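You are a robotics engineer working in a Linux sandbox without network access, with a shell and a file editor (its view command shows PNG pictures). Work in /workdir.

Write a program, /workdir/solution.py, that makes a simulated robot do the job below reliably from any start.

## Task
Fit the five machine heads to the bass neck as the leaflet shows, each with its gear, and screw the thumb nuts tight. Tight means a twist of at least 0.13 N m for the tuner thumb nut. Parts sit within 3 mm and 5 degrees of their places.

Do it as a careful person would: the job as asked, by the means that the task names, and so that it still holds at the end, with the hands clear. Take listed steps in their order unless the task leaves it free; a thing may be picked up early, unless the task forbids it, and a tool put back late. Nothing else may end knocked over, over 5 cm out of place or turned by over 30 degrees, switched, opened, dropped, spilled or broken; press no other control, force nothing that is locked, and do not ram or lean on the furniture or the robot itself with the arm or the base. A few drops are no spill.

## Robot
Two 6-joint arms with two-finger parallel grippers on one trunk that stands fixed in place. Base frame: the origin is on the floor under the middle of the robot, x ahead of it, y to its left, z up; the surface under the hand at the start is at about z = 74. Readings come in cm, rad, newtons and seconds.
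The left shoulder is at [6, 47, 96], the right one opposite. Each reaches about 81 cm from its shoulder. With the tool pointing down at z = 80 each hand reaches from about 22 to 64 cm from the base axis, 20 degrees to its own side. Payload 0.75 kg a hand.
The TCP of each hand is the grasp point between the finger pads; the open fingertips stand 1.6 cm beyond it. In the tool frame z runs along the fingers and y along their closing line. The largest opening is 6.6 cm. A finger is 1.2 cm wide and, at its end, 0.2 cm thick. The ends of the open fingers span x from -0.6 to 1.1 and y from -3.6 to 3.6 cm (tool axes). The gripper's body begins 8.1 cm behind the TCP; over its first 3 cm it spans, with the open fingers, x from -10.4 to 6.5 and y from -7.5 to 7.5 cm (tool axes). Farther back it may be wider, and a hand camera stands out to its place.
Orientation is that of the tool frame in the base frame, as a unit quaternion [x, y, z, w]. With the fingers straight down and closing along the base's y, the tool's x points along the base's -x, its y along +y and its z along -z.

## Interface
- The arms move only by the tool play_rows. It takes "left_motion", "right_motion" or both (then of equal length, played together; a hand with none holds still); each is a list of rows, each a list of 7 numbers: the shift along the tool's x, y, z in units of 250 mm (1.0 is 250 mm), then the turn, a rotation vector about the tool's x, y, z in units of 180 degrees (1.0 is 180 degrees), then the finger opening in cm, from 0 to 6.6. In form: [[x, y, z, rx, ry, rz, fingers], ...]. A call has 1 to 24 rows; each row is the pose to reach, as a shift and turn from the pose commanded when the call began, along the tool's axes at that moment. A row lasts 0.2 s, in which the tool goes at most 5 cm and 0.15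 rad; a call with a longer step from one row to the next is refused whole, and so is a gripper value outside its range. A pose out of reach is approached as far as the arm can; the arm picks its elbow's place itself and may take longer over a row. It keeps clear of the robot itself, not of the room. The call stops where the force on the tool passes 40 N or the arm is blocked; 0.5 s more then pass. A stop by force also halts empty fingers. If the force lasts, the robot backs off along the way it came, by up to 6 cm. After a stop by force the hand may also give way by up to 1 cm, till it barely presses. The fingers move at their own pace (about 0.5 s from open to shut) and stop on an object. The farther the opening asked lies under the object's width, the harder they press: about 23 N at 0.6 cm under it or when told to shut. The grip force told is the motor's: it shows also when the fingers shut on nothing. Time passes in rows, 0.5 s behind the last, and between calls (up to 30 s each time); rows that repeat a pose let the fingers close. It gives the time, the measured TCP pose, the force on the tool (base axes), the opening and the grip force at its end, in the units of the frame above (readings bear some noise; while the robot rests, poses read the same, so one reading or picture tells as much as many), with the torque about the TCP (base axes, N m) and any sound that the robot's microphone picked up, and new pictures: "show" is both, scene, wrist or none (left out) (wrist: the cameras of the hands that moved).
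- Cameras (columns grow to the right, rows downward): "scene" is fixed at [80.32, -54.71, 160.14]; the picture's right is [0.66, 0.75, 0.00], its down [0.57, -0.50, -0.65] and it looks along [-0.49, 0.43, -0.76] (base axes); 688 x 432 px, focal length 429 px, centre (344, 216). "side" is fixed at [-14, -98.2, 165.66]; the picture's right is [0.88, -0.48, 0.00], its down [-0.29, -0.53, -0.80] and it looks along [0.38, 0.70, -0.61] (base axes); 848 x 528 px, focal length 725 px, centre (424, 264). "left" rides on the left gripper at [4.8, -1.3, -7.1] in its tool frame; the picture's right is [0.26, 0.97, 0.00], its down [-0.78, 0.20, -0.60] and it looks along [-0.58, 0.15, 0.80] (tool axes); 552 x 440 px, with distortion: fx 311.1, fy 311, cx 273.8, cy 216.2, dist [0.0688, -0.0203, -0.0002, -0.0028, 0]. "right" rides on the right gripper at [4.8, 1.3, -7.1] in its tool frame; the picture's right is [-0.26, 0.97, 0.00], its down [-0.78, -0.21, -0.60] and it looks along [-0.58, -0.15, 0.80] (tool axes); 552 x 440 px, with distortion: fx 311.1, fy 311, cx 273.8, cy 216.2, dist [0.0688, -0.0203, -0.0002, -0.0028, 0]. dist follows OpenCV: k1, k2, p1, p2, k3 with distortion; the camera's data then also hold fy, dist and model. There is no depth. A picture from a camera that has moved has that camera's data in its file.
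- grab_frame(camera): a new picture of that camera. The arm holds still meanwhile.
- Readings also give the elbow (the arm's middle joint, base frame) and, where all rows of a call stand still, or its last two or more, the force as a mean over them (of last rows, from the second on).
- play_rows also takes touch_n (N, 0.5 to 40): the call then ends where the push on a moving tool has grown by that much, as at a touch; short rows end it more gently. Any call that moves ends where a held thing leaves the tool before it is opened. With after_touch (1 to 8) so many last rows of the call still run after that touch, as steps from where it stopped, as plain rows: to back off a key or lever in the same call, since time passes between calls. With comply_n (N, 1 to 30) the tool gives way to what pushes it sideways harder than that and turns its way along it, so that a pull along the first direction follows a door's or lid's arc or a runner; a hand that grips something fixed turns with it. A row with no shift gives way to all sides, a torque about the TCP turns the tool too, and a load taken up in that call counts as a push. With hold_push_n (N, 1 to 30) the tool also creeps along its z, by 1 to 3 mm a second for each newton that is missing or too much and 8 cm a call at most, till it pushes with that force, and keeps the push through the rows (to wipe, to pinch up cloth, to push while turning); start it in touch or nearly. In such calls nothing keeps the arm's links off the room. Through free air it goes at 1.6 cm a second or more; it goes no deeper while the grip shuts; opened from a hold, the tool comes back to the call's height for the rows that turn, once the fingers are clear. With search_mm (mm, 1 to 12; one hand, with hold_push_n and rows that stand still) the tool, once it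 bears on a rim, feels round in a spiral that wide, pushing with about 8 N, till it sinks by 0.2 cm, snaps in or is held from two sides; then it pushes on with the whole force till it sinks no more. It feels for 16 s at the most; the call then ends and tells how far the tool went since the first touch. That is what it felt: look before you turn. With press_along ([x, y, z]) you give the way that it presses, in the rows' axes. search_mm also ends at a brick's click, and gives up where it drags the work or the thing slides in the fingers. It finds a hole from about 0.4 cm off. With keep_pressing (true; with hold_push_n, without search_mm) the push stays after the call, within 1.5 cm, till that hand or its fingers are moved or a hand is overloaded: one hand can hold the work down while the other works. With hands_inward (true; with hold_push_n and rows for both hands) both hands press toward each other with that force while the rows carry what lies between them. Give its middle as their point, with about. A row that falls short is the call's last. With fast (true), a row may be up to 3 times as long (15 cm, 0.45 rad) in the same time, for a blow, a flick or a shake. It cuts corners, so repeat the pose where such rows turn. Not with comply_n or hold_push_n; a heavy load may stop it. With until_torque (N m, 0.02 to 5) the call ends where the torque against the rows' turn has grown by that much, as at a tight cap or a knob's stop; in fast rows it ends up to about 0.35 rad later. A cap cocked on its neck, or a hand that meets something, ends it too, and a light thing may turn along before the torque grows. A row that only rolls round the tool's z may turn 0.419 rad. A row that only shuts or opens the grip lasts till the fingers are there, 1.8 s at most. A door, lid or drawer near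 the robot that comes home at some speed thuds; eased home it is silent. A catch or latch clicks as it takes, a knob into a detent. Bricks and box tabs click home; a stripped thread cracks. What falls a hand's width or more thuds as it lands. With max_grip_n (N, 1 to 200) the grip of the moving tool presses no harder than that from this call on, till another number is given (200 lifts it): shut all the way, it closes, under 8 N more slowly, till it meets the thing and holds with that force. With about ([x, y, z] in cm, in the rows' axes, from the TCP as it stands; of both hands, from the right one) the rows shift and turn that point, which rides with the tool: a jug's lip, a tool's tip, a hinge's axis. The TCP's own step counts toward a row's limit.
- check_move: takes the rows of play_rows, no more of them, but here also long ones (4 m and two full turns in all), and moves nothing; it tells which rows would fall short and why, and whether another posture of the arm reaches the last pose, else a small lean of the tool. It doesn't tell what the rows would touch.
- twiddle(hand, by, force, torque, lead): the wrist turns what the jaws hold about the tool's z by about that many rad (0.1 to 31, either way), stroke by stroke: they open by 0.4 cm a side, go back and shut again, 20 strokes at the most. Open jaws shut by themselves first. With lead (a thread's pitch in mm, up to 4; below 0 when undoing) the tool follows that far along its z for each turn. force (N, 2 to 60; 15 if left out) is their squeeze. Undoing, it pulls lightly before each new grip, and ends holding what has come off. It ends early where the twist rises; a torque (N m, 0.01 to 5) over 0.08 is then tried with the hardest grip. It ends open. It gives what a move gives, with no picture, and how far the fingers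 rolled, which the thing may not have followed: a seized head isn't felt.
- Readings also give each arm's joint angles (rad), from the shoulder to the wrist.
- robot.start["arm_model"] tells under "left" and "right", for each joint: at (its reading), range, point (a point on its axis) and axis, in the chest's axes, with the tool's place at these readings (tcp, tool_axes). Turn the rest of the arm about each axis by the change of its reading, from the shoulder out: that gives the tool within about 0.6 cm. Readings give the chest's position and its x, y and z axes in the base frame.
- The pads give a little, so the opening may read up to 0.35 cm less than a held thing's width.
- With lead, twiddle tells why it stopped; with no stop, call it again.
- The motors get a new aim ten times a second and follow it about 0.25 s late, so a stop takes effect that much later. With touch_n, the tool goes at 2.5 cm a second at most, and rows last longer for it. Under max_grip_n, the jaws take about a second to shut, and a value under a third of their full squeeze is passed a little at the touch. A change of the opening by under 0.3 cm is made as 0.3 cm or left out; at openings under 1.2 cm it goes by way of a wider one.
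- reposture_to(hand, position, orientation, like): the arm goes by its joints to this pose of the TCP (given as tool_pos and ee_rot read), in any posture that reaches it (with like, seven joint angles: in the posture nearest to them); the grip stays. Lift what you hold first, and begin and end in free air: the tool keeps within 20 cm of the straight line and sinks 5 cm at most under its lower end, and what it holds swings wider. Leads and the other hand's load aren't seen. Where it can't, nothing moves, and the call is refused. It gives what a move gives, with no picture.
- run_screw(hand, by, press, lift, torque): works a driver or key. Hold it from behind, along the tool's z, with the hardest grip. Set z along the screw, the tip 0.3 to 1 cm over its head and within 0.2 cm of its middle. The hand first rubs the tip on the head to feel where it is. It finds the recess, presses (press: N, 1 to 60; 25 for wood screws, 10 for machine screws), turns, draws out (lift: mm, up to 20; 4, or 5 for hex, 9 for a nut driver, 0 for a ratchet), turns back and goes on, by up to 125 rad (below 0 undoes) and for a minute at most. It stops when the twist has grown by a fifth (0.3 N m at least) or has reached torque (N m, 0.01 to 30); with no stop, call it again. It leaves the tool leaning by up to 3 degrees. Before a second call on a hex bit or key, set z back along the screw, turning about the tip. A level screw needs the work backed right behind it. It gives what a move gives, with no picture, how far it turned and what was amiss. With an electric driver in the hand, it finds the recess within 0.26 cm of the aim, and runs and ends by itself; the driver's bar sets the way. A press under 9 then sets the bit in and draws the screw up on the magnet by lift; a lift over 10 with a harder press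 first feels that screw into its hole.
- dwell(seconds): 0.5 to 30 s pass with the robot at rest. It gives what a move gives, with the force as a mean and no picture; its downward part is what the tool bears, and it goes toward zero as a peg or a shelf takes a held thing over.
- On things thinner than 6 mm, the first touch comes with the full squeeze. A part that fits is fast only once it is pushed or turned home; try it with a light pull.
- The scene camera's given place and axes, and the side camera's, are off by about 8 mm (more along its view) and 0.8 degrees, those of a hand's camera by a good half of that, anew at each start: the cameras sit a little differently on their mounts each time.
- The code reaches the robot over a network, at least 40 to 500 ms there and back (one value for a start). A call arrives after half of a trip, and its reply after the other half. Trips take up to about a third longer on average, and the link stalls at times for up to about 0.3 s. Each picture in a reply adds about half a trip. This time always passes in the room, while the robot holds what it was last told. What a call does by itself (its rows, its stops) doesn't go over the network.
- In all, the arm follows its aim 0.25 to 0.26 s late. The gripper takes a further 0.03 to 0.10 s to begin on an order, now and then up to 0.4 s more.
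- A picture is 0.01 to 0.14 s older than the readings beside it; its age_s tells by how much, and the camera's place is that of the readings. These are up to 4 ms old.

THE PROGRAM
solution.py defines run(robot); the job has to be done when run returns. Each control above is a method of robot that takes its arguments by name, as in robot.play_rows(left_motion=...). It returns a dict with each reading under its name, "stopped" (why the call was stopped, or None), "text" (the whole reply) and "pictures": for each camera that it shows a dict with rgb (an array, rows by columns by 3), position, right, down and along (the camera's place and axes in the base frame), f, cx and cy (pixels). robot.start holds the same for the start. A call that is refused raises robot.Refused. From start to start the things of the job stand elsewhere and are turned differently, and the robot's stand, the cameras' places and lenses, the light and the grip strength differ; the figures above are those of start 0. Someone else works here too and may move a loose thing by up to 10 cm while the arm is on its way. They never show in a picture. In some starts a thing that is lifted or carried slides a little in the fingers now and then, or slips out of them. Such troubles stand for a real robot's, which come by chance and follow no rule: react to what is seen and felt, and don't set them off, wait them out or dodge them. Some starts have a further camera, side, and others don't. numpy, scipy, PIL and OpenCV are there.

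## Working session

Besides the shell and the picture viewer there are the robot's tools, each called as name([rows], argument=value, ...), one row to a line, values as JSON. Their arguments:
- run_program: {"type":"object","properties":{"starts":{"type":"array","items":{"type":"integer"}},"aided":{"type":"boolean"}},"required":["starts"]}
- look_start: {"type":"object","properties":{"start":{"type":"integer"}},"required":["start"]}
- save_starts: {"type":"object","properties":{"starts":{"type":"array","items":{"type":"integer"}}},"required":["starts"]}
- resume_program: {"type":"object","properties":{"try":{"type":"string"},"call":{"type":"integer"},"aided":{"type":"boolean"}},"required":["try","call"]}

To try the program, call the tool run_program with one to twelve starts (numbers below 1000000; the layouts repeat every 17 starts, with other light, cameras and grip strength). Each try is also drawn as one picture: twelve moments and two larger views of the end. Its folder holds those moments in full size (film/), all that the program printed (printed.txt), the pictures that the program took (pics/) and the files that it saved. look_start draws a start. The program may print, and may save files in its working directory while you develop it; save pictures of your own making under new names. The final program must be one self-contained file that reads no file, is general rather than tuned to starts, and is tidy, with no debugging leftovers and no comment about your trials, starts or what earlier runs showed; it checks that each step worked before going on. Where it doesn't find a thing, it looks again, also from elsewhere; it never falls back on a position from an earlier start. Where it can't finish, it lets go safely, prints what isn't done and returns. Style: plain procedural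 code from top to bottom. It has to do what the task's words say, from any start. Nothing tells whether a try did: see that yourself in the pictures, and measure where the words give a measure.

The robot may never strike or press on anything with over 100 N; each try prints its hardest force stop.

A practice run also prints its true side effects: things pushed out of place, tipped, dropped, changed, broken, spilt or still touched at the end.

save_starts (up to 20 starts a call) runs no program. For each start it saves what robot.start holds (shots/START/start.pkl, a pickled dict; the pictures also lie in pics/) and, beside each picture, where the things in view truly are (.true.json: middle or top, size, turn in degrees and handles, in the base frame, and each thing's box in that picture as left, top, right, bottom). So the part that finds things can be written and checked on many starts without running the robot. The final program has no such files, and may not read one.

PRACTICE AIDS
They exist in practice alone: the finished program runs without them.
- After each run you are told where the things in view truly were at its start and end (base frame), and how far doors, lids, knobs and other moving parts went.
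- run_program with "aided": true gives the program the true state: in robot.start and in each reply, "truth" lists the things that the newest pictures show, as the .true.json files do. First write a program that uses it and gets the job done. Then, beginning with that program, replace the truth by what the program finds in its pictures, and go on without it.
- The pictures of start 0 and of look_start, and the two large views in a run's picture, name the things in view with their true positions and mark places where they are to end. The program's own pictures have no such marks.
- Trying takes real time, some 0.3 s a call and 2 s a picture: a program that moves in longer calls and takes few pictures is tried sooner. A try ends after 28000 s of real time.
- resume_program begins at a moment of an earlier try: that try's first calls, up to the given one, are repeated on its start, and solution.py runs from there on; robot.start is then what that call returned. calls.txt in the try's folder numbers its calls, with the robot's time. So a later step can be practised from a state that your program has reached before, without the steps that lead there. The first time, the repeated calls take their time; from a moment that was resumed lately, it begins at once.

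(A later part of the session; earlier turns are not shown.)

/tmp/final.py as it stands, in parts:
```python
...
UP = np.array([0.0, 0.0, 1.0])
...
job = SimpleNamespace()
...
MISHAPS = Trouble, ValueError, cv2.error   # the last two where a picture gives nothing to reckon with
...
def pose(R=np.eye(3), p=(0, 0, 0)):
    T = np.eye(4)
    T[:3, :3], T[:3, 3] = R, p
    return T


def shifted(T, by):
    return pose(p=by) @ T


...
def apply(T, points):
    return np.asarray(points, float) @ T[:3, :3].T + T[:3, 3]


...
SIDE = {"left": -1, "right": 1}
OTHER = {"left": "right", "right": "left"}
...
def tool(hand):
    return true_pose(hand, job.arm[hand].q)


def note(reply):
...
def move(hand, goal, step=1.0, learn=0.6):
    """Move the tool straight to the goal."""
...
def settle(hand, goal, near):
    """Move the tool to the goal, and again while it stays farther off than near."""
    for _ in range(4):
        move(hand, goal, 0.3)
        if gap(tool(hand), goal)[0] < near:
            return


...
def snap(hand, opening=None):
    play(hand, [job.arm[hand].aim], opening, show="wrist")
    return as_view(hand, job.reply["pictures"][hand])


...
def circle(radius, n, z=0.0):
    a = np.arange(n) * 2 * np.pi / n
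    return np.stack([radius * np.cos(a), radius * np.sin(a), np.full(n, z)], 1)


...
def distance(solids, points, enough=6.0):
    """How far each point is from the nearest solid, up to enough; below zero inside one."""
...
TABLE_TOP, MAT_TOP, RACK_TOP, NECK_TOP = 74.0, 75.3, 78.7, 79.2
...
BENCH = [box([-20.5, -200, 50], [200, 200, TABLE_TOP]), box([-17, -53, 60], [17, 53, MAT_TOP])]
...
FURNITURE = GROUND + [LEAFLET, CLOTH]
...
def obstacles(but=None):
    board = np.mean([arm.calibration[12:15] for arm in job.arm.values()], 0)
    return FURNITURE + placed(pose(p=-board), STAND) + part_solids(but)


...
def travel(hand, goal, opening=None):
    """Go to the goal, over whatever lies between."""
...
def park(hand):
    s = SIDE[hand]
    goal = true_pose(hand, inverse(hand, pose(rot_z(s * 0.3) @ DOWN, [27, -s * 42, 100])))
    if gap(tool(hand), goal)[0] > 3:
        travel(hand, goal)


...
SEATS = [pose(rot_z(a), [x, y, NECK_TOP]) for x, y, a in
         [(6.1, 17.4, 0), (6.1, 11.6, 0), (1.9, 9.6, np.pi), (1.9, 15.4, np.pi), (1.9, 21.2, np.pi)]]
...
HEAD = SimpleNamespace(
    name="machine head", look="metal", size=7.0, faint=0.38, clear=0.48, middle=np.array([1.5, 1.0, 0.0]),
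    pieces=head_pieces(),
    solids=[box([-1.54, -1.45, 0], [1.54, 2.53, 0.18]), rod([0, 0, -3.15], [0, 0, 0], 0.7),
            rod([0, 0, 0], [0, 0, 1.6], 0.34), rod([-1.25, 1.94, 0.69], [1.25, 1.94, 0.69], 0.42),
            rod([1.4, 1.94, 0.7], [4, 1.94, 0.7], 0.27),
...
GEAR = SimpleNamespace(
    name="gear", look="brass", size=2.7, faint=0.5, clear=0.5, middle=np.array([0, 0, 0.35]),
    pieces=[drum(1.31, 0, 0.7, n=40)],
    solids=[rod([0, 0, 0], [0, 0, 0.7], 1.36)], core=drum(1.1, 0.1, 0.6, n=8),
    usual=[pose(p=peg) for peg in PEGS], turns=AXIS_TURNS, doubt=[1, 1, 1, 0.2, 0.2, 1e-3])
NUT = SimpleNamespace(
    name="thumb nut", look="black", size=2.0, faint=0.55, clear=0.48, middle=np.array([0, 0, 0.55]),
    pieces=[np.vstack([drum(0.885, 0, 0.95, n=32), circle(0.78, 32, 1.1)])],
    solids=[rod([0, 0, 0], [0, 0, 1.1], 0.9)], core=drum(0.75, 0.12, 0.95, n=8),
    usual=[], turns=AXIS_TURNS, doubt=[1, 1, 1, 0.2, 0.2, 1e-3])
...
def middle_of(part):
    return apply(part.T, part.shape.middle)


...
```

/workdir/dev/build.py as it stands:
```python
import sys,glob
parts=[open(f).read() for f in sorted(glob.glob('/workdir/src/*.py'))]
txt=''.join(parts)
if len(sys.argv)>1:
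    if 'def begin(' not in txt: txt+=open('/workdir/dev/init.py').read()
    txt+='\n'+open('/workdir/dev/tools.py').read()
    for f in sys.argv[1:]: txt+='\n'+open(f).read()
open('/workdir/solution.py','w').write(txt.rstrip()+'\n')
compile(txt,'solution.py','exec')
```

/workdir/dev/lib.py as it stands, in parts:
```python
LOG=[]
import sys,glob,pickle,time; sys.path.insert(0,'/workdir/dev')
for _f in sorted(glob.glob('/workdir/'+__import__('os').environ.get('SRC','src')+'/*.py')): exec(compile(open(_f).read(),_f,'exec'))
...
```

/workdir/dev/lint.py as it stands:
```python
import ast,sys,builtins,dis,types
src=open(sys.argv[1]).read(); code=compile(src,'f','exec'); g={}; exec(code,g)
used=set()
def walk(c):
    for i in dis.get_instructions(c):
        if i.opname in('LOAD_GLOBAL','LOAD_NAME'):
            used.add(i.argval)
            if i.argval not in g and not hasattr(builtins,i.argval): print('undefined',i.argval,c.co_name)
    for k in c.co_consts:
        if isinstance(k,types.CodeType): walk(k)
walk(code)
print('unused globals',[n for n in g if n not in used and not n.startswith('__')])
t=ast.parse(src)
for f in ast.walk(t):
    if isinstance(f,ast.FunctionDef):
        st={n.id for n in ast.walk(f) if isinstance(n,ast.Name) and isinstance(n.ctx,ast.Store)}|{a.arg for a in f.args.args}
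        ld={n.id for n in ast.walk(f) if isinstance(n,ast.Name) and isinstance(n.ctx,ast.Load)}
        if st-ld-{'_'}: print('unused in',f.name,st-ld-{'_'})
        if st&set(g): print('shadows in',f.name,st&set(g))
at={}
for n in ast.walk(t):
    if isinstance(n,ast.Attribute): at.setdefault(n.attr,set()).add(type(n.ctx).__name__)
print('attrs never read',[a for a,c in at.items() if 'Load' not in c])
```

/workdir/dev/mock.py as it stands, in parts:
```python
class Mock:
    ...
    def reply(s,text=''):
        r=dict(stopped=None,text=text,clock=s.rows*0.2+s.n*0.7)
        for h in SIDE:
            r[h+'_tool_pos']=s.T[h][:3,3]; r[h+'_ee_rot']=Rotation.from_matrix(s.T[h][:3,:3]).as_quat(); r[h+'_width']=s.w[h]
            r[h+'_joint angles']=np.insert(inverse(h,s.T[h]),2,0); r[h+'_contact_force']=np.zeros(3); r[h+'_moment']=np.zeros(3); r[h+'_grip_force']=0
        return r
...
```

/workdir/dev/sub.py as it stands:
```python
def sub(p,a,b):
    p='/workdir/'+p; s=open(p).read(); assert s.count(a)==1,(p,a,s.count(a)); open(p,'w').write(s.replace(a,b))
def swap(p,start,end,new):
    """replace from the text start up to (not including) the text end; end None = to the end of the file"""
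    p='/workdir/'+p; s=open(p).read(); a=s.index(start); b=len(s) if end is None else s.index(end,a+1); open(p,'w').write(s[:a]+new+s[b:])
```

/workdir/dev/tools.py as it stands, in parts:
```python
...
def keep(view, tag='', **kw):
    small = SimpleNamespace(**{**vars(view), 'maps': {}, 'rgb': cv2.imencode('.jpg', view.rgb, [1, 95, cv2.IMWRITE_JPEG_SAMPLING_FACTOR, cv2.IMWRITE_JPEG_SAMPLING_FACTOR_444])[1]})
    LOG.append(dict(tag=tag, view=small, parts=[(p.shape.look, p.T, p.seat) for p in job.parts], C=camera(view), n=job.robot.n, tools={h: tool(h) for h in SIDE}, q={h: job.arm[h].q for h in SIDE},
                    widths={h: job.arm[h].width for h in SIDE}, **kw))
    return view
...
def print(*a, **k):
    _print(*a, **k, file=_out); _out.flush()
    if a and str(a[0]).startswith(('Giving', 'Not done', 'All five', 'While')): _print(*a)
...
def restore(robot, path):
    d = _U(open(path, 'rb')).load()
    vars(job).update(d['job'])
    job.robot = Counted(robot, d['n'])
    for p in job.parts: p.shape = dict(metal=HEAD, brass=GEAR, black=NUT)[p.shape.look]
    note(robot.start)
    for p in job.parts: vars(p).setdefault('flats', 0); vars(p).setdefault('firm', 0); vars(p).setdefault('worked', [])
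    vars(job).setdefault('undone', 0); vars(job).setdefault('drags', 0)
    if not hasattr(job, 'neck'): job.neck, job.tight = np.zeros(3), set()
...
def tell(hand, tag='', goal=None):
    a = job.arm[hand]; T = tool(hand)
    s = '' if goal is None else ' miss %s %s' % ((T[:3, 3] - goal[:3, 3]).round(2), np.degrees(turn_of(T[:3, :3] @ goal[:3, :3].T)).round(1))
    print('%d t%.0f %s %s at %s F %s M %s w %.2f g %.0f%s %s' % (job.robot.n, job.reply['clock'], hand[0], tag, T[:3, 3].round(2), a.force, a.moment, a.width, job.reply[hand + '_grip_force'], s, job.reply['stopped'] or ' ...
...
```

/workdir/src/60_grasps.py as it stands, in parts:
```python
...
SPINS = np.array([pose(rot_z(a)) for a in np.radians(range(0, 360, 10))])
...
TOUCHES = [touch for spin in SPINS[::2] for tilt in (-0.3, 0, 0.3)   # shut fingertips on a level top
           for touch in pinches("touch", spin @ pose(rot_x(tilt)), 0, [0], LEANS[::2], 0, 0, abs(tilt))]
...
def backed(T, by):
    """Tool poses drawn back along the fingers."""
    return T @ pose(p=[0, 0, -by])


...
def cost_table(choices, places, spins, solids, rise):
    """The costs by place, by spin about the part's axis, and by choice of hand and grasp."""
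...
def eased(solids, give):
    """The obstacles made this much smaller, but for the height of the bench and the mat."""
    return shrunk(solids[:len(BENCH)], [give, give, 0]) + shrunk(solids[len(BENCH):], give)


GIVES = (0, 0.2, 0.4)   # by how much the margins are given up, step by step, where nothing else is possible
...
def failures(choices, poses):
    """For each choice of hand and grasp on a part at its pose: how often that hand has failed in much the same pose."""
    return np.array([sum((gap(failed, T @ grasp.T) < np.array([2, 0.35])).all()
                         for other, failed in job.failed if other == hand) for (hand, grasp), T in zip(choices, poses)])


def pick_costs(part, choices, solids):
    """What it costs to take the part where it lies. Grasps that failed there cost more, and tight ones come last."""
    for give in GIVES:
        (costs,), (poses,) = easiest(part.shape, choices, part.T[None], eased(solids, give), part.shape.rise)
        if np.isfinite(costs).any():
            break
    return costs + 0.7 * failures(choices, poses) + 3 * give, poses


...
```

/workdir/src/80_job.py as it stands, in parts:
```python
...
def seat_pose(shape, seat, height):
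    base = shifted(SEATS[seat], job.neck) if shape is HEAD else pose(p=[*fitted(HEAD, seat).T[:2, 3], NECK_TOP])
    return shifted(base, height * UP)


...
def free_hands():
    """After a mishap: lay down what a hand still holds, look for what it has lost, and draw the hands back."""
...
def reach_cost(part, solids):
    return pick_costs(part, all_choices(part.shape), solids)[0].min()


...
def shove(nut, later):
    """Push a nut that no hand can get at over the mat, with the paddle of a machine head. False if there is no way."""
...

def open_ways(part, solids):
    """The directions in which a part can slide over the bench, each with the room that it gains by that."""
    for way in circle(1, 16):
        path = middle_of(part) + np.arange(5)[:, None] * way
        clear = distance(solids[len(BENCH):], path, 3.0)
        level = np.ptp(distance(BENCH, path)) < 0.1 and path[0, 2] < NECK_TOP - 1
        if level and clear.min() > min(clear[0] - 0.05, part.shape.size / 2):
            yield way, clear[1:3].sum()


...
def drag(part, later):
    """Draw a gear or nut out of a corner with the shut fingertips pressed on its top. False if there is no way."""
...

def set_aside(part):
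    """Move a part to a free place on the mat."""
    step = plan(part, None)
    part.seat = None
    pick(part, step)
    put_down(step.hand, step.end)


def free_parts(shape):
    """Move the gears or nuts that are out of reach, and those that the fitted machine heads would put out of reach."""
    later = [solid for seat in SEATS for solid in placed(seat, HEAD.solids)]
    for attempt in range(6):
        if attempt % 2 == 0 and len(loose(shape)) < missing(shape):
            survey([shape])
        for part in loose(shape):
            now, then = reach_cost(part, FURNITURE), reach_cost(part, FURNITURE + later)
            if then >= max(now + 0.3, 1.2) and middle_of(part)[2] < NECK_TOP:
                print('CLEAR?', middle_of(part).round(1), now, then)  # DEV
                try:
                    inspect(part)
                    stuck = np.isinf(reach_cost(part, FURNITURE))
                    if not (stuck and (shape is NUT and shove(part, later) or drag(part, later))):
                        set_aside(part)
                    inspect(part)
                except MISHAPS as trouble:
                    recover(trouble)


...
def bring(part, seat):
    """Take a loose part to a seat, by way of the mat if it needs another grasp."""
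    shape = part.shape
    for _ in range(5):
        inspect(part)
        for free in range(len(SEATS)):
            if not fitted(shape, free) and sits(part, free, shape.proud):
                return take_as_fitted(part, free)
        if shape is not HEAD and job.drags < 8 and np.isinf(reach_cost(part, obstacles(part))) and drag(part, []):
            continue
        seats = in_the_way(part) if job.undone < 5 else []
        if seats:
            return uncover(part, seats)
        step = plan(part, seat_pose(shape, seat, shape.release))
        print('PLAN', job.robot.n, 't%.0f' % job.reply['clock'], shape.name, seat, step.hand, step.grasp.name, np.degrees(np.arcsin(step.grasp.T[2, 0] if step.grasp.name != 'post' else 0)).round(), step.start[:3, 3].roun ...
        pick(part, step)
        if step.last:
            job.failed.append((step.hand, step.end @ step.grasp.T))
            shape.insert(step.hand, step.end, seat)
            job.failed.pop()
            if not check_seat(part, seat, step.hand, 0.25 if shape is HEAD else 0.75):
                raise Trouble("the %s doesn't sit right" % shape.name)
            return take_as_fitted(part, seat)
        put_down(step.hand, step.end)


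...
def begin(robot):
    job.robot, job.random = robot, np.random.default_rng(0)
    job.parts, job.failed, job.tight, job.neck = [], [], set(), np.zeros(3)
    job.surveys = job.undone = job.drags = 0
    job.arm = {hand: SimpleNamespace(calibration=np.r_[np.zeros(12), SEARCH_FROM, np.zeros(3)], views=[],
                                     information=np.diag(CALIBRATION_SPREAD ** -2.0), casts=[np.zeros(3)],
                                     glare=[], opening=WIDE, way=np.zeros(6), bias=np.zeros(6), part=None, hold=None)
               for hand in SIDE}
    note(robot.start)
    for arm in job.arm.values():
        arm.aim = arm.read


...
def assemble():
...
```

```bash
cd /workdir && python3 - <<'E'
import sys; sys.path.insert(0,'/workdir/dev')
from sub import sub
s=open('src/80_job.py').read()
a=s.index('def open_ways'); b=s.index('def set_aside(')
s=s[:a]+'''def open_ways(nut, solids):
    """The directions in which a nut can go over the bench, each with the room that it gains by that."""
    for way in circle(1, 16):
        path = middle_of(nut) + np.arange(5)[:, None] * way
        clear = distance(solids[len(BENCH):], path, 3.0)
        level = np.ptp(distance(BENCH, path)) < 0.1 and path[0, 2] < NECK_TOP - 1
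        if level and clear.min() > min(clear[0] - 0.05, NUT.size / 2):
            yield way, clear[1:3].sum()


def plan_roll(nut, later):
    """The hand, its pose with the fingertips on top of a nut, and the direction that best gets it into the open."""
    solids, best = obstacles(nut), (np.inf, None, None, None)
    top = pose(p=[*middle_of(nut)[:2], apply(nut.T, NUT.pieces[0])[:, 2].max()])
    for give in GIVES:
        choices = [(hand, touch) for hand in SIDE for touch in TOUCHES]
        possible = np.isfinite(cost_table(choices, top[None], SPINS[:1], eased(solids, give), 1)[0, 0])
        choices = [choices[k] for k in np.flatnonzero(possible)]
        for way, gain in open_ways(nut, solids) if choices else []:
            places = np.array([shifted(top, length * way) for length in range(4)])
            costs = cost_table(choices, places, SPINS[:1], eased(solids, give), 1).max((0, 1))
            costs += reach_cost(SimpleNamespace(shape=NUT, T=shifted(nut.T, 3 * way)), solids + later) - gain
            costs += 0.7 * failures(choices, len(choices) * [top]) + 3 * give
            if costs.min() < best[0]:
                hand, touch = choices[costs.argmin()]
                best = costs.min(), hand, top @ touch.T, way
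    if best[1]: print('DRAG', job.robot.n, round(best[0], 2), best[1], 'from', middle_of(nut).round(2), 'axis', nut.T[:3, 2].round(1), 'fingers', best[2][:3, 2].round(2), 'by', best[3].round(1))  # DEV
    return best[1:]


def roll_out(nut, later):
    """Roll or tip a nut that lies on its side out of a corner, under the shut fingertips. False if there is no way."""
    hand, touch, way = plan_roll(nut, later) if abs(nut.T[2, 2]) < 0.7 and job.rolls < 8 else 3 * [None]
    if hand is None:
        return False
    job.rolls += 1
    job.failed.append((hand, touch))
    park(OTHER[hand])
    travel(hand, backed(touch, 3), 0)
    move(hand, backed(touch, 1), 0.5)
    settle(hand, shifted(touch, 0.4 * UP), 0.15)
    for by in -0.4 * UP, 3 * way - 0.4 * UP, 3 * way + UP:
        move(hand, shifted(touch, by), 0.3, 0)
        tell(hand, 'drag', shifted(touch, by)); keep(snap(hand), 'drag')  # DEV
    move(hand, backed(tool(hand), 2), 0.6)
    nut.T = shifted(nut.T, way)
    return True


'''+s[b:]
open('src/80_job.py','w').write(s)
sub('src/80_job.py','''                    stuck = np.isinf(reach_cost(part, FURNITURE))
                    if not (stuck and (shape is NUT and shove(part, later) or drag(part, later))):
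''','''                    stuck = shape is NUT and np.isinf(reach_cost(part, FURNITURE))
                    if not (stuck and (shove(part, later) or roll_out(part, later))):
''')
sub('src/80_job.py','''if shape is not HEAD and job.drags < 8 and np.isinf(reach_cost(part, obstacles(part))) and drag(part, []):''','''if shape is NUT and np.isinf(reach_cost(part, obstacles(part))) and roll_out(part, []):''')
sub('src/80_job.py','job.drags = 0','job.rolls = 0')
sub('src/60_grasps.py','''    return costs + 0.7 * failures(choices, poses) + 3 * give, poses
''','''    failed = failures(choices, poses)
    costs[(failed > 2) & (give == GIVES[-1])] = np.inf
    return costs + 0.7 * failed + 3 * give, poses
''')
E
sed -i "s/setdefault('drags', 0)/setdefault('rolls', 0)/" dev/tools.py
cat > exp/e29.py <<'E'
def as_at(robot, nuts, gears=range(5)):
    restore(robot, '/workdir/runs/060_start302/cp_over.pkl')
    job.rolls = 0
    for hand, arm in job.arm.items():
        arm.opening, arm.part, arm.bias = arm.width, None, np.zeros(6)
        r = robot.start
        goal = np.array(r[hand + '_tool_pos']) + [0, 0, 3]
        note(job.robot.reposture_to(hand=hand, position=[float(v) for v in goal], orientation=list(r[hand + '_ee_rot']), like=list(r[hand + '_joint angles'])))
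        arm.aim = pose(Rotation.from_quat(r[hand + '_ee_rot']).as_matrix(), goal)
        tell(hand, 'reposed')
    job.parts = []
    for shape, seats in (HEAD, range(5)), (GEAR, gears), (NUT, nuts):
        for seat in seats:
            job.parts.append(SimpleNamespace(shape=shape, T=seat_pose(shape, seat, shape.level), quality=1, seat=seat, tries=0, flats=0, slips=[], worked=[]))
    job.tight = set(nuts)
@guarded
def run(robot):
    as_at(robot, [0, 1, 2])
    try:
        assemble()
    except MISHAPS as trouble:
        print('Giving up:', trouble)
    free_hands(); park('left'); park('right')
    print('END', job.robot.n, job.reply['clock'])
E
python3 dev/build.py exp/e29.py; sed -n 1221,1230p runs/059_start302/calls.txt; python3 - <<'E'
exec(open('/workdir/dev/lib.py').read())
print([s[:3,3] for s in SEATS])
E
```

```text
1221 2927.9 s play_rows
1222 2929.5 s play_rows
1223 2930.8 s play_rows
1224 2932.1 s play_rows
1225 2934.8 s play_rows
1226 2935.7 s play_rows
1227 2941.5 s play_rows
1228 2944.4 s play_rows
1229 2945.4 s play_rows
1230 2947.5 s play_rows
[array([ 6.1, 17.4, 79.2]), array([ 6.1, 11.6, 79.2]), array([ 1.9,  9.6, 79.2]), array([ 1.9, 15.4, 79.2]), array([ 1.9, 21.2, 79.2])]
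```

resume_program(try="059_start302", call=1228)

```text
start 302: the program ran to its end; ended at 7237 s after 1508 calls; force stops 0; side effects: none; picture: runs/061_start302/film.png
truly, at the start (base frame, cm): machine head middle [58.4, 49.4, 75.5], turned -7.0 degrees; tuner gear middle [36.9, -6.0, 76.4], turned -90.0 degrees; machine head middle [44.8, 42.6, 76.3], turned 160.0 degrees; tuner gear middle [36.9, -11.6, 76.4], turned -90.0 degrees; machine head middle [52.2, 28.9, 77.6], turned 94.0 degrees; tuner gear middle [36.9, -17.2, 76.4], turned -90.0 degrees; machine head middle [43.8, 54.3, 75.2], turned 22.0 degrees; tuner gear middle [36.9, -22.8, 76.4], turned -90.0 degrees; machine head middle [34.4, 27.8, 76.5], turned 58.0 degrees; tuner gear middle [36.9, -28.4, 76.4], turned -90.0 degrees; tuner thumb nut middle [56.0, -7.9, 75.8], turned 78.0 degrees; tuner thumb nut middle [31.6, 2.8, 75.8], turned -145.0 degrees; tuner thumb nut middle [27.3, -19.5, 75.8], turned -148.0 degrees; tuner thumb nut middle [53.8, -0.9, 75.8], turned 148.0 degrees; tuner thumb nut middle [27.9, -28.9, 75.8], turned -15.0 degrees; bass neck middle [46.8, -15.9, 77.9], turned -90.0 degrees
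truly, at the end (base frame, cm): machine head middle [42.4, 17.6, 78.4], turned -90.0 degrees; tuner gear middle [49.3, 14.8, 79.7], turned -116.0 degrees; machine head middle [42.4, 6.2, 78.4], turned -93.0 degrees; tuner gear middle [49.3, 9.1, 79.7], turned -122.0 degrees; machine head middle [52.1, 15.7, 78.4], turned 87.0 degrees; tuner gear middle [45.2, 7.1, 79.7], turned 155.0 degrees; machine head middle [28.0, 12.6, 76.0], turned -71.0 degrees; tuner gear middle [32.7, 7.6, 75.6], turned -168.0 degrees; machine head middle [52.1, 10.0, 78.4], turned 87.0 degrees; tuner gear middle [45.1, 18.6, 79.7], turned -20.0 degrees; tuner thumb nut middle [49.3, 9.1, 80.6], turned 166.0 degrees; tuner thumb nut middle [49.3, 14.8, 80.6], turned 50.0 degrees; tuner thumb nut middle [50.6, 0.1, 76.1], turned -83.0 degrees; tuner thumb nut middle [45.2, 12.4, 79.7], turned -2.0 degrees; bass neck middle [46.9, -15.9, 77.9], turned -90.0 degrees
Giving up: the thumb nut for hole 4 can't be fitted
```

```bash
cd /workdir; for r in runs/061_*; do echo == $r; grep -E "reposed|PLAN|UNCOVER|SHOVE|DRAG|tight|drag|Trying|BUG|Error|END|And then|Giving" $r/out.txt | cut -c1-210; done
```

```text
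== runs/061_start302
76 t2946 l reposed at [-10.18  23.38  83.98] F [ 5.5 -1.7 -7.6] M [-0.11 -0.04 -0.04] w 0.62 g 33 
77 t2947 r reposed at [-16.5  -39.41 102.39] F [-0.9 -0.7 -4.2] M [ 0.07 -0.06 -0.02] w 4.19 g 0 
PLAN 130 t3102 thumb nut 3 right rim 0.0 [-15.2 -26.5  75.3] tilt 0.0 [-10.5  -8.   75.3] 0.72 q 0.83
PLAN 155 t3149 thumb nut 3 left rim -20.0 [-10.4  -8.   75.3] tilt 0.0 [ 1.9 15.4 80.6] 0.12 q 0.85
Trying again: the thumb nut isn't between the fingers
Trying again: no thumb nut lies where one was seen
Trying again: no thumb nut lies where one was seen
Trying again: no thumb nut lies where one was seen
Trying again: no thumb nut lies where one was seen
Trying again: no thumb nut lies where one was seen
Trying again: no thumb nut lies where one was seen
Trying again: no thumb nut lies where one was seen
Giving up: the thumb nut for hole 4 can't be fitted
END 1583 7237.1
```

```bash
cd /workdir && rm -rf old/src14 && cp -r src old/src14 && rm -rf src && cp -r old/src13 src && cp old/final13.py solution.py && cmp solution.py runs/059_start300/solution.py && python3 dev/lint.py solution.py; ls -l --time-style=+%H:%M runs/059_*/film.png | awk '{print $6,$7}'
```

```text
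unused globals ['run']
attrs never read []
00:00 runs/059_start300/film.png
00:00 runs/059_start301/film.png
00:00 runs/059_start302/film.png
00:00 runs/059_start303/film.png
00:00 runs/059_start304/film.png
00:00 runs/059_start305/film.png
00:00 runs/059_start306/film.png
00:00 runs/059_start307/film.png
00:00 runs/059_start308/film.png
00:00 runs/059_start309/film.png
00:00 runs/059_start310/film.png
00:00 runs/059_start311/film.png
```

run_program(starts=[312,313,314,315,316,317])

```text
start 312: the program ran to its end; ended at 3137 s after 1318 calls; force stops 0; side effects: none; picture: runs/062_start312/film.png
truly, at the start (base frame, cm): machine head middle [59.8, 35.4, 77.5], turned -56.0 degrees; tuner gear middle [41.9, -21.0, 76.4], turned -90.0 degrees; machine head middle [50.9, 22.4, 76.5], turned 179.0 degrees; tuner gear middle [41.9, -26.6, 76.4], turned -90.0 degrees; machine head middle [33.5, 11.0, 76.5], turned 128.0 degrees; tuner gear middle [41.9, -32.2, 76.4], turned -90.0 degrees; machine head middle [40.1, 39.3, 75.1], turned -129.0 degrees; tuner gear middle [41.9, -37.8, 76.4], turned -90.0 degrees; machine head middle [37.8, 24.3, 76.5], turned -122.0 degrees; tuner gear middle [41.9, -43.4, 76.4], turned -90.0 degrees; tuner thumb nut middle [40.9, -11.9, 75.8], turned 49.0 degrees; tuner thumb nut middle [57.0, -24.4, 75.8], turned 122.0 degrees; tuner thumb nut middle [56.0, -20.6, 75.8], turned -19.0 degrees; tuner thumb nut middle [29.9, -38.2, 74.5], turned 15.0 degrees; tuner thumb nut middle [36.1, -48.1, 75.8], turned 105.0 degrees; neck work board middle [48.1, -17.5, 76.3], turned -90.0 degrees
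truly, at the end (base frame, cm): machine head middle [47.5, -2.9, 78.4], turned -93.0 degrees; tuner gear middle [54.4, -0.1, 79.7], turned 161.0 degrees; machine head middle [57.1, 0.8, 78.4], turned 87.0 degrees; tuner gear middle [54.3, -5.9, 79.7], turned -114.0 degrees; machine head middle [57.1, -5.0, 78.4], turned 87.0 degrees; tuner gear middle [50.2, -7.9, 79.7], turned 61.0 degrees; machine head middle [47.5, 2.8, 78.4], turned -94.0 degrees; tuner gear middle [50.2, -2.0, 79.7], turned 134.0 degrees; machine head middle [47.4, -8.8, 78.4], turned -93.0 degrees; tuner gear middle [50.2, 3.7, 79.7], turned 147.0 degrees; tuner thumb nut middle [54.3, -0.1, 80.6], turned 18.0 degrees; tuner thumb nut middle [50.2, -7.9, 80.6], turned 177.0 degrees; tuner thumb nut middle [54.3, -5.9, 80.6], turned -2.0 degrees; tuner thumb nut middle [50.2, -2.1, 80.6], turned 43.0 degrees; tuner thumb nut middle [50.2, 3.7, 80.6], turned -101.0 degrees; bass neck middle [51.9, -30.9, 77.9], turned -90.0 degrees
Trying again: no machine head lies where one was seen
Trying again: the machine head has slipped in the fingers
The thumb nut at hole 1 is tight: 0.19 N m.
The thumb nut at hole 2 is tight: 0.31 N m.
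The thumb nut at hole 3 is tight: 0.22 N m.
Trying again: no thumb nut lies where one was seen
The thumb nut at hole 4 is tight: 0.20 N m.
The thumb nut at hole 5 is tight: 0.29 N m.
All five machine heads are on, each with its gear and a tight thumb nut.

start 313: the program ran to its end; ended at 3467 s after 1451 calls; force stops 0; side effects: none; picture: runs/062_start313/film.png
truly, at the start (base frame, cm): machine head middle [56.5, 40.7, 75.7], turned -108.0 degrees; tuner gear middle [46.9, -16.0, 76.4], turned -90.0 degrees; machine head middle [62.4, 28.2, 77.9], turned -90.0 degrees; tuner gear middle [46.9, -21.6, 76.4], turned -90.0 degrees; machine head middle [65.1, 18.8, 77.8], turned 95.0 degrees; tuner gear middle [46.9, -27.2, 76.4], turned -90.0 degrees; machine head middle [46.3, 37.3, 77.6], turned 58.0 degrees; tuner gear middle [46.9, -32.8, 76.4], turned -90.0 degrees; machine head middle [35.2, 25.8, 75.8], turned 147.0 degrees; tuner gear middle [46.9, -38.4, 76.4], turned -90.0 degrees; tuner thumb nut middle [49.5, -9.4, 75.8], turned 64.0 degrees; tuner thumb nut middle [52.1, -19.7, 75.8], turned 111.0 degrees; tuner thumb nut middle [53.4, -29.5, 75.8], turned 171.0 degrees; tuner thumb nut middle [51.2, -5.8, 75.8], turned -107.0 degrees; tuner thumb nut middle [48.2, -46.1, 75.8], turned 124.0 degrees; neck work board middle [53.1, -12.5, 76.3], turned -90.0 degrees
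truly, at the end (base frame, cm): machine head middle [52.5, 2.0, 78.4], turned -93.0 degrees; tuner gear middle [59.3, -0.9, 79.7], turned 15.0 degrees; machine head middle [62.1, 0.0, 78.4], turned 87.0 degrees; tuner gear middle [59.4, 5.0, 79.7], turned -30.0 degrees; machine head middle [62.1, 5.9, 78.4], turned 88.0 degrees; tuner gear middle [55.2, -2.9, 79.7], turned 32.0 degrees; machine head middle [52.4, -3.8, 78.4], turned -93.0 degrees; tuner gear middle [55.2, 2.9, 79.7], turned 20.0 degrees; machine head middle [52.5, 7.8, 78.4], turned -94.0 degrees; tuner gear middle [55.3, 8.8, 79.7], turned 16.0 degrees; tuner thumb nut middle [59.4, 4.9, 80.6], turned -5.0 degrees; tuner thumb nut middle [59.3, -0.9, 80.6], turned 177.0 degrees; tuner thumb nut middle [55.2, 2.9, 80.6], turned -177.0 degrees; tuner thumb nut middle [55.2, -2.9, 80.6], turned -9.0 degrees; tuner thumb nut middle [55.2, 8.7, 80.6], turned 133.0 degrees; bass neck middle [56.9, -25.8, 77.9], turned -90.0 degrees
Trying again: the fingers missed the machine head
Trying again: the fingers missed the machine head
Trying again: no machine head lies where one was seen
Trying again: the left hand was stopped: stopped in row 4 (left hand): the held thing left the tool; the commanded pose is now the measured one
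Trying again: no thumb nut lies where one was seen
The thumb nut at hole 1 is tight: 0.25 N m.
The thumb nut at hole 2 is tight: 0.30 N m.
The thumb nut at hole 3 is tight: 0.31 N m.
The thumb nut at hole 4 is tight: 0.26 N m.
The thumb nut at hole 5 is tight: 0.33 N m.
All five machine heads are on, each with its gear and a tight thumb nut.

start 314: the program ran to its end; ended at 3486 s after 1468 calls; force stops 0; side effects: none; picture: runs/062_start314/film.png
truly, at the start (base frame, cm): machine head middle [56.5, 33.3, 75.5], turned -19.0 degrees; tuner gear middle [41.9, -21.0, 76.4], turned -90.0 degrees; machine head middle [57.4, 23.3, 77.9], turned -90.0 degrees; tuner gear middle [41.9, -26.6, 76.4], turned -90.0 degrees; machine head middle [33.4, 3.2, 75.7], turned 56.0 degrees; tuner gear middle [41.9, -32.2, 76.4], turned -90.0 degrees; machine head middle [39.9, 35.9, 75.8], turned 171.0 degrees; tuner gear middle [41.9, -37.8, 76.4], turned -90.0 degrees; machine head middle [38.8, 19.5, 76.3], turned -22.0 degrees; tuner gear middle [41.9, -43.4, 76.4], turned -90.0 degrees; tuner thumb nut middle [45.1, -7.1, 75.8], turned 87.0 degrees; tuner thumb nut middle [38.5, -13.2, 75.8], turned 59.0 degrees; tuner thumb nut middle [58.9, -17.8, 75.8], turned 148.0 degrees; tuner thumb nut middle [33.0, -6.6, 75.8], turned 35.0 degrees; tuner thumb nut middle [42.9, -48.7, 75.8], turned 35.0 degrees; bass neck middle [51.8, -30.9, 77.9], turned -90.0 degrees
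truly, at the end (base frame, cm): machine head middle [47.4, -3.0, 78.4], turned -93.0 degrees; tuner gear middle [50.2, -7.9, 79.7], turned -126.0 degrees; machine head middle [47.4, -8.7, 78.4], turned -93.0 degrees; tuner gear middle [50.3, 3.7, 79.7], turned 48.0 degrees; machine head middle [57.1, 0.9, 78.4], turned 87.0 degrees; tuner gear middle [54.4, 0.0, 79.7], turned 117.0 degrees; machine head middle [47.5, 2.9, 78.4], turned -94.0 degrees; tuner gear middle [50.2, -2.0, 79.7], turned 147.0 degrees; machine head middle [57.1, -5.0, 78.4], turned 87.0 degrees; tuner gear middle [54.3, -5.9, 79.7], turned 14.0 degrees; tuner thumb nut middle [50.2, -7.9, 80.6], turned 0.0 degrees; tuner thumb nut middle [54.3, -5.9, 80.6], turned 87.0 degrees; tuner thumb nut middle [54.3, 0.0, 80.6], turned -88.0 degrees; tuner thumb nut middle [50.2, -2.1, 80.6], turned -41.0 degrees; tuner thumb nut middle [50.2, 3.8, 80.6], turned 26.0 degrees; bass neck middle [51.9, -30.8, 77.9], turned -90.0 degrees
Trying again: no gear lies where one was seen
Trying again: no gear lies where one was seen
Trying again: no gear lies where one was seen
Trying again: no gear lies where one was seen
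Trying again: no gear lies where one was seen
Trying again: the left hand was stopped: stopped in row 4 (left hand): the held thing left the tool; the commanded pose is now the measured one
The thumb nut at hole 1 is tight: 0.19 N m.
The thumb nut at hole 2 is tight: 0.24 N m.
The thumb nut at hole 3 is tight: 0.19 N m.
The thumb nut at hole 4 is tight: 0.24 N m.
The thumb nut at hole 5 is tight: 0.19 N m.
All five machine heads are on, each with its gear and a tight thumb nut.

start 315: the program ran to its end; ended at 3051 s after 1372 calls; force stops 0; side effects: none; picture: runs/062_start315/film.png
truly, at the start (base frame, cm): machine head middle [62.2, 44.7, 75.2], turned 29.0 degrees; tuner gear middle [41.9, -16.0, 76.4], turned -90.0 degrees; machine head middle [57.4, 28.2, 77.9], turned -90.0 degrees; tuner gear middle [41.9, -21.6, 76.4], turned -90.0 degrees; machine head middle [57.4, 21.0, 77.9], turned -90.0 degrees; tuner gear middle [41.9, -27.2, 76.4], turned -90.0 degrees; machine head middle [44.0, 46.0, 75.2], turned 58.0 degrees; tuner gear middle [41.9, -32.8, 76.4], turned -90.0 degrees; machine head middle [40.8, 21.9, 76.5], turned -149.0 degrees; tuner gear middle [41.9, -38.4, 76.4], turned -90.0 degrees; tuner thumb nut middle [59.9, -5.3, 75.8], turned -117.0 degrees; tuner thumb nut middle [43.1, -10.2, 75.8], turned -81.0 degrees; tuner thumb nut middle [41.3, -2.0, 75.8], turned 147.0 degrees; tuner thumb nut middle [56.3, -27.4, 75.8], turned -75.0 degrees; tuner thumb nut middle [37.8, -45.0, 75.8], turned 66.0 degrees; neck work board middle [48.1, -12.5, 76.3], turned -90.0 degrees
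truly, at the end (base frame, cm): machine head middle [47.2, 2.1, 78.4], turned -93.0 degrees; tuner gear middle [54.1, 5.1, 79.7], turned -17.0 degrees; machine head middle [47.2, -3.6, 78.4], turned -93.0 degrees; tuner gear middle [54.1, -0.7, 79.7], turned 3.0 degrees; machine head middle [56.8, 6.0, 78.4], turned 87.0 degrees; tuner gear middle [50.0, -2.8, 79.7], turned 12.0 degrees; machine head middle [47.2, 8.0, 78.4], turned -93.0 degrees; tuner gear middle [50.0, 3.1, 79.7], turned 64.0 degrees; machine head middle [56.8, 0.2, 78.4], turned 87.0 degrees; tuner gear middle [50.0, 8.9, 79.7], turned 81.0 degrees; tuner thumb nut middle [54.1, -0.7, 80.6], turned -134.0 degrees; tuner thumb nut middle [50.0, -2.7, 80.6], turned -155.0 degrees; tuner thumb nut middle [54.1, 5.1, 80.6], turned 92.0 degrees; tuner thumb nut middle [50.0, 3.1, 80.6], turned 98.0 degrees; tuner thumb nut middle [50.0, 8.9, 80.6], turned 110.0 degrees; bass neck middle [51.8, -25.7, 77.9], turned -90.0 degrees
Trying again: the left hand was stopped: stopped in row 4 (left hand): the held thing left the tool; the commanded pose is now the measured one
The thumb nut at hole 1 is tight: 0.22 N m.
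The thumb nut at hole 2 is tight: 0.24 N m.
The thumb nut at hole 3 is tight: 0.21 N m.
The thumb nut at hole 4 is tight: 0.25 N m.
Trying again: the left hand was stopped: stopped in row 13 (left hand): the held thing left the tool; the commanded pose is now the measured one
The thumb nut at hole 5 is tight: 0.19 N m.
All five machine heads are on, each with its gear and a tight thumb nut.

start 316: the program ran to its end; ended at 3460 s after 1555 calls; force stops 0; side effects: none; picture: runs/062_start316/film.png
truly, at the start (base frame, cm): machine head middle [57.6, 49.7, 75.2], turned 123.0 degrees; tuner gear middle [41.9, -11.0, 76.4], turned -90.0 degrees; machine head middle [34.9, 31.3, 76.5], turned -54.0 degrees; tuner gear middle [41.9, -16.6, 76.4], turned -90.0 degrees; machine head middle [56.2, 23.7, 77.6], turned 95.0 degrees; tuner gear middle [41.9, -22.2, 76.4], turned -90.0 degrees; machine head middle [45.7, 49.6, 75.2], turned 148.0 degrees; tuner gear middle [41.9, -27.8, 76.4], turned -90.0 degrees; machine head middle [32.5, 10.7, 75.8], turned -126.0 degrees; tuner gear middle [41.9, -33.4, 76.4], turned -90.0 degrees; tuner thumb nut middle [29.6, -4.5, 74.5], turned 60.0 degrees; tuner thumb nut middle [29.9, 2.6, 74.8], turned -94.0 degrees; tuner thumb nut middle [31.9, -20.9, 75.8], turned 47.0 degrees; tuner thumb nut middle [59.0, -6.9, 75.8], turned -168.0 degrees; tuner thumb nut middle [32.1, -40.3, 75.8], turned -61.0 degrees; neck work board middle [48.1, -7.5, 76.3], turned -90.0 degrees
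truly, at the end (base frame, cm): machine head middle [47.4, 12.6, 78.4], turned -93.0 degrees; tuner gear middle [54.3, 9.7, 79.7], turned -123.0 degrees; machine head middle [47.4, 1.0, 78.4], turned -93.0 degrees; tuner gear middle [54.3, 3.9, 79.7], turned -25.0 degrees; machine head middle [57.0, 4.8, 78.4], turned 87.0 degrees; tuner gear middle [50.2, 1.9, 79.7], turned 33.0 degrees; machine head middle [47.4, 6.8, 78.4], turned -93.0 degrees; tuner gear middle [50.2, 7.6, 79.7], turned 14.0 degrees; machine head middle [57.1, 10.6, 78.4], turned 87.0 degrees; tuner gear middle [50.2, 13.6, 79.7], turned 60.0 degrees; tuner thumb nut middle [54.3, 3.9, 80.6], turned 10.0 degrees; tuner thumb nut middle [50.2, 1.9, 80.6], turned 51.0 degrees; tuner thumb nut middle [50.2, 7.7, 80.6], turned 100.0 degrees; tuner thumb nut middle [54.3, 9.7, 80.6], turned 179.0 degrees; tuner thumb nut middle [50.2, 13.5, 80.6], turned 136.0 degrees; bass neck middle [51.9, -21.1, 77.9], turned -90.0 degrees
Trying again: the machine head no longer lies where it was seen
Trying again: no machine head lies where one was seen
Trying again: no machine head lies where one was seen
Trying again: the left hand was stopped: stopped in row 3 (left hand): the held thing left the tool; the commanded pose is now the measured one
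The thumb nut at hole 1 is tight: 0.24 N m.
Trying again: the thumb nut doesn't go in
The thumb nut at hole 2 is tight: 0.22 N m.
The thumb nut at hole 3 is tight: 0.26 N m.
The thumb nut at hole 4 is tight: 0.22 N m.
The thumb nut at hole 5 is tight: 0.20 N m.
All five machine heads are on, each with its gear and a tight thumb nut.

start 317: the program ran to its end; ended at 3012 s after 1271 calls; force stops 0; side effects: none; picture: runs/062_start317/film.png
truly, at the start (base frame, cm): machine head middle [58.3, 38.5, 75.0], turned -142.0 degrees; tuner gear middle [41.9, -21.0, 76.4], turned -90.0 degrees; machine head middle [56.2, 20.6, 76.5], turned 131.0 degrees; tuner gear middle [41.9, -26.6, 76.4], turned -90.0 degrees; machine head middle [36.1, 2.7, 76.5], turned 42.0 degrees; tuner gear middle [41.9, -32.2, 76.4], turned -90.0 degrees; machine head middle [48.7, 37.4, 75.8], turned 164.0 degrees; tuner gear middle [41.9, -37.8, 76.4], turned -90.0 degrees; machine head middle [35.4, 15.1, 76.5], turned 176.0 degrees; tuner gear middle [41.9, -43.4, 76.4], turned -90.0 degrees; tuner thumb nut middle [41.1, -11.7, 75.8], turned 43.0 degrees; tuner thumb nut middle [46.5, -29.1, 75.8], turned 78.0 degrees; tuner thumb nut middle [58.3, -18.1, 75.8], turned 56.0 degrees; tuner thumb nut middle [31.9, -24.1, 75.8], turned 167.0 degrees; tuner thumb nut middle [45.7, -42.8, 75.8], turned -156.0 degrees; neck work board middle [48.1, -17.5, 76.3], turned -90.0 degrees
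truly, at the end (base frame, cm): machine head middle [47.4, 2.9, 78.4], turned -93.0 degrees; tuner gear middle [54.2, -0.1, 79.7], turned -44.0 degrees; machine head middle [57.0, -4.9, 78.4], turned 87.0 degrees; tuner gear middle [54.2, -5.8, 79.7], turned -33.0 degrees; machine head middle [57.0, 0.9, 78.4], turned 87.0 degrees; tuner gear middle [50.1, -7.8, 79.7], turned -75.0 degrees; machine head middle [47.4, -2.9, 78.4], turned -93.0 degrees; tuner gear middle [50.1, -2.0, 79.7], turned 37.0 degrees; machine head middle [47.4, -8.7, 78.4], turned -93.0 degrees; tuner gear middle [50.2, 3.9, 79.7], turned 46.0 degrees; tuner thumb nut middle [54.2, 0.0, 80.6], turned -26.0 degrees; tuner thumb nut middle [50.1, -7.8, 80.6], turned 34.0 degrees; tuner thumb nut middle [54.2, -5.8, 80.6], turned 26.0 degrees; tuner thumb nut middle [50.1, -2.0, 80.6], turned -93.0 degrees; tuner thumb nut middle [50.1, 3.8, 80.6], turned 139.0 degrees; bass neck middle [51.8, -30.8, 77.9], turned -90.0 degrees
Trying again: no machine head lies where one was seen
The thumb nut at hole 1 is tight: 0.22 N m.
Trying again: no thumb nut lies where one was seen
The thumb nut at hole 2 is tight: 0.25 N m.
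The thumb nut at hole 3 is tight: 0.28 N m.
The thumb nut at hole 4 is tight: 0.25 N m.
The thumb nut at hole 5 is tight: 0.31 N m.
All five machine heads are on, each with its gear and a tight thumb nut.
```

```bash
cd /workdir && cmp solution.py runs/062_start317/solution.py && cmp solution.py runs/059_start300/solution.py && echo same && python3 dev/lint.py solution.py; grep -nE "open\(|pickle|DEV|checkpoint|truth" solution.py | head; for r in runs/059_* runs/062_*; do echo $r left=$(grep -c "left the tool" $r/printed.txt) slipped=$(grep -cE "slipped|isn't between" $r/printed.txt) done=$(grep -c "All five" $r/printed.txt); done; cat runs/059_*/printed.txt runs/062_*/printed.txt | grep -o "tight: [0-9.]*" | sort | sed -n '1p;$p'
```

```text
same
unused globals ['run']
attrs never read []
runs/059_start300 left=0 slipped=1 done=1
runs/059_start301 left=1 slipped=1 done=1
runs/059_start302 left=2 slipped=1 done=0
runs/059_start303 left=0 slipped=0 done=1
runs/059_start304 left=1 slipped=1 done=1
runs/059_start305 left=0 slipped=1 done=1
runs/059_start306 left=1 slipped=0 done=1
runs/059_start307 left=0 slipped=0 done=1
runs/059_start308 left=0 slipped=0 done=1
runs/059_start309 left=0 slipped=0 done=1
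runs/059_start310 left=0 slipped=0 done=1
runs/059_start311 left=0 slipped=0 done=1
runs/062_start312 left=0 slipped=1 done=1
runs/062_start313 left=1 slipped=0 done=1
runs/062_start314 left=1 slipped=0 done=1
runs/062_start315 left=2 slipped=0 done=1
runs/062_start316 left=1 slipped=0 done=1
runs/062_start317 left=0 slipped=0 done=1
tight: 0.16
tight: 0.36
```

View /workdir/runs/062_start317/film.png

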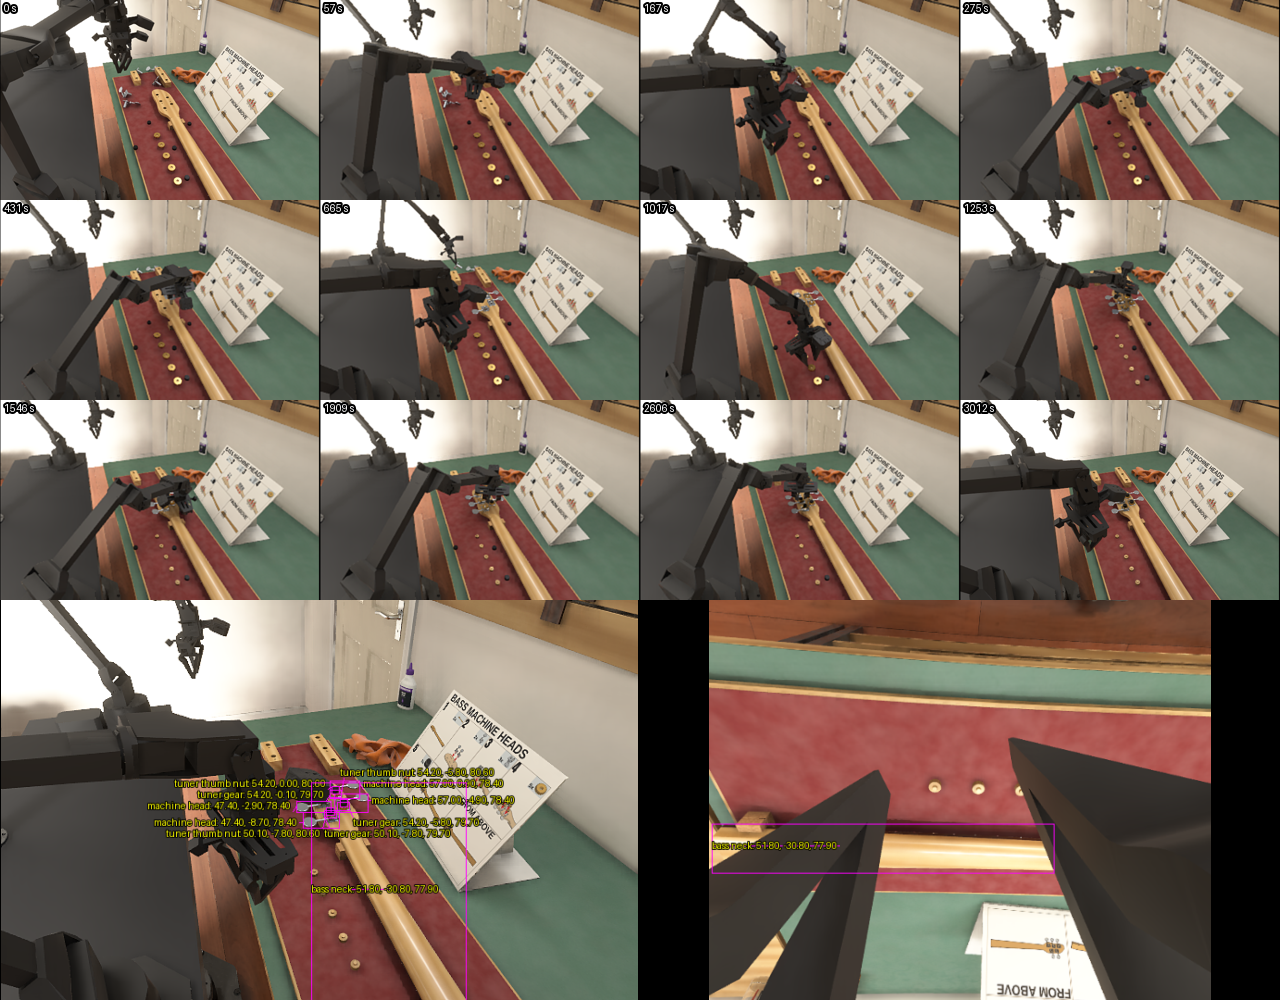

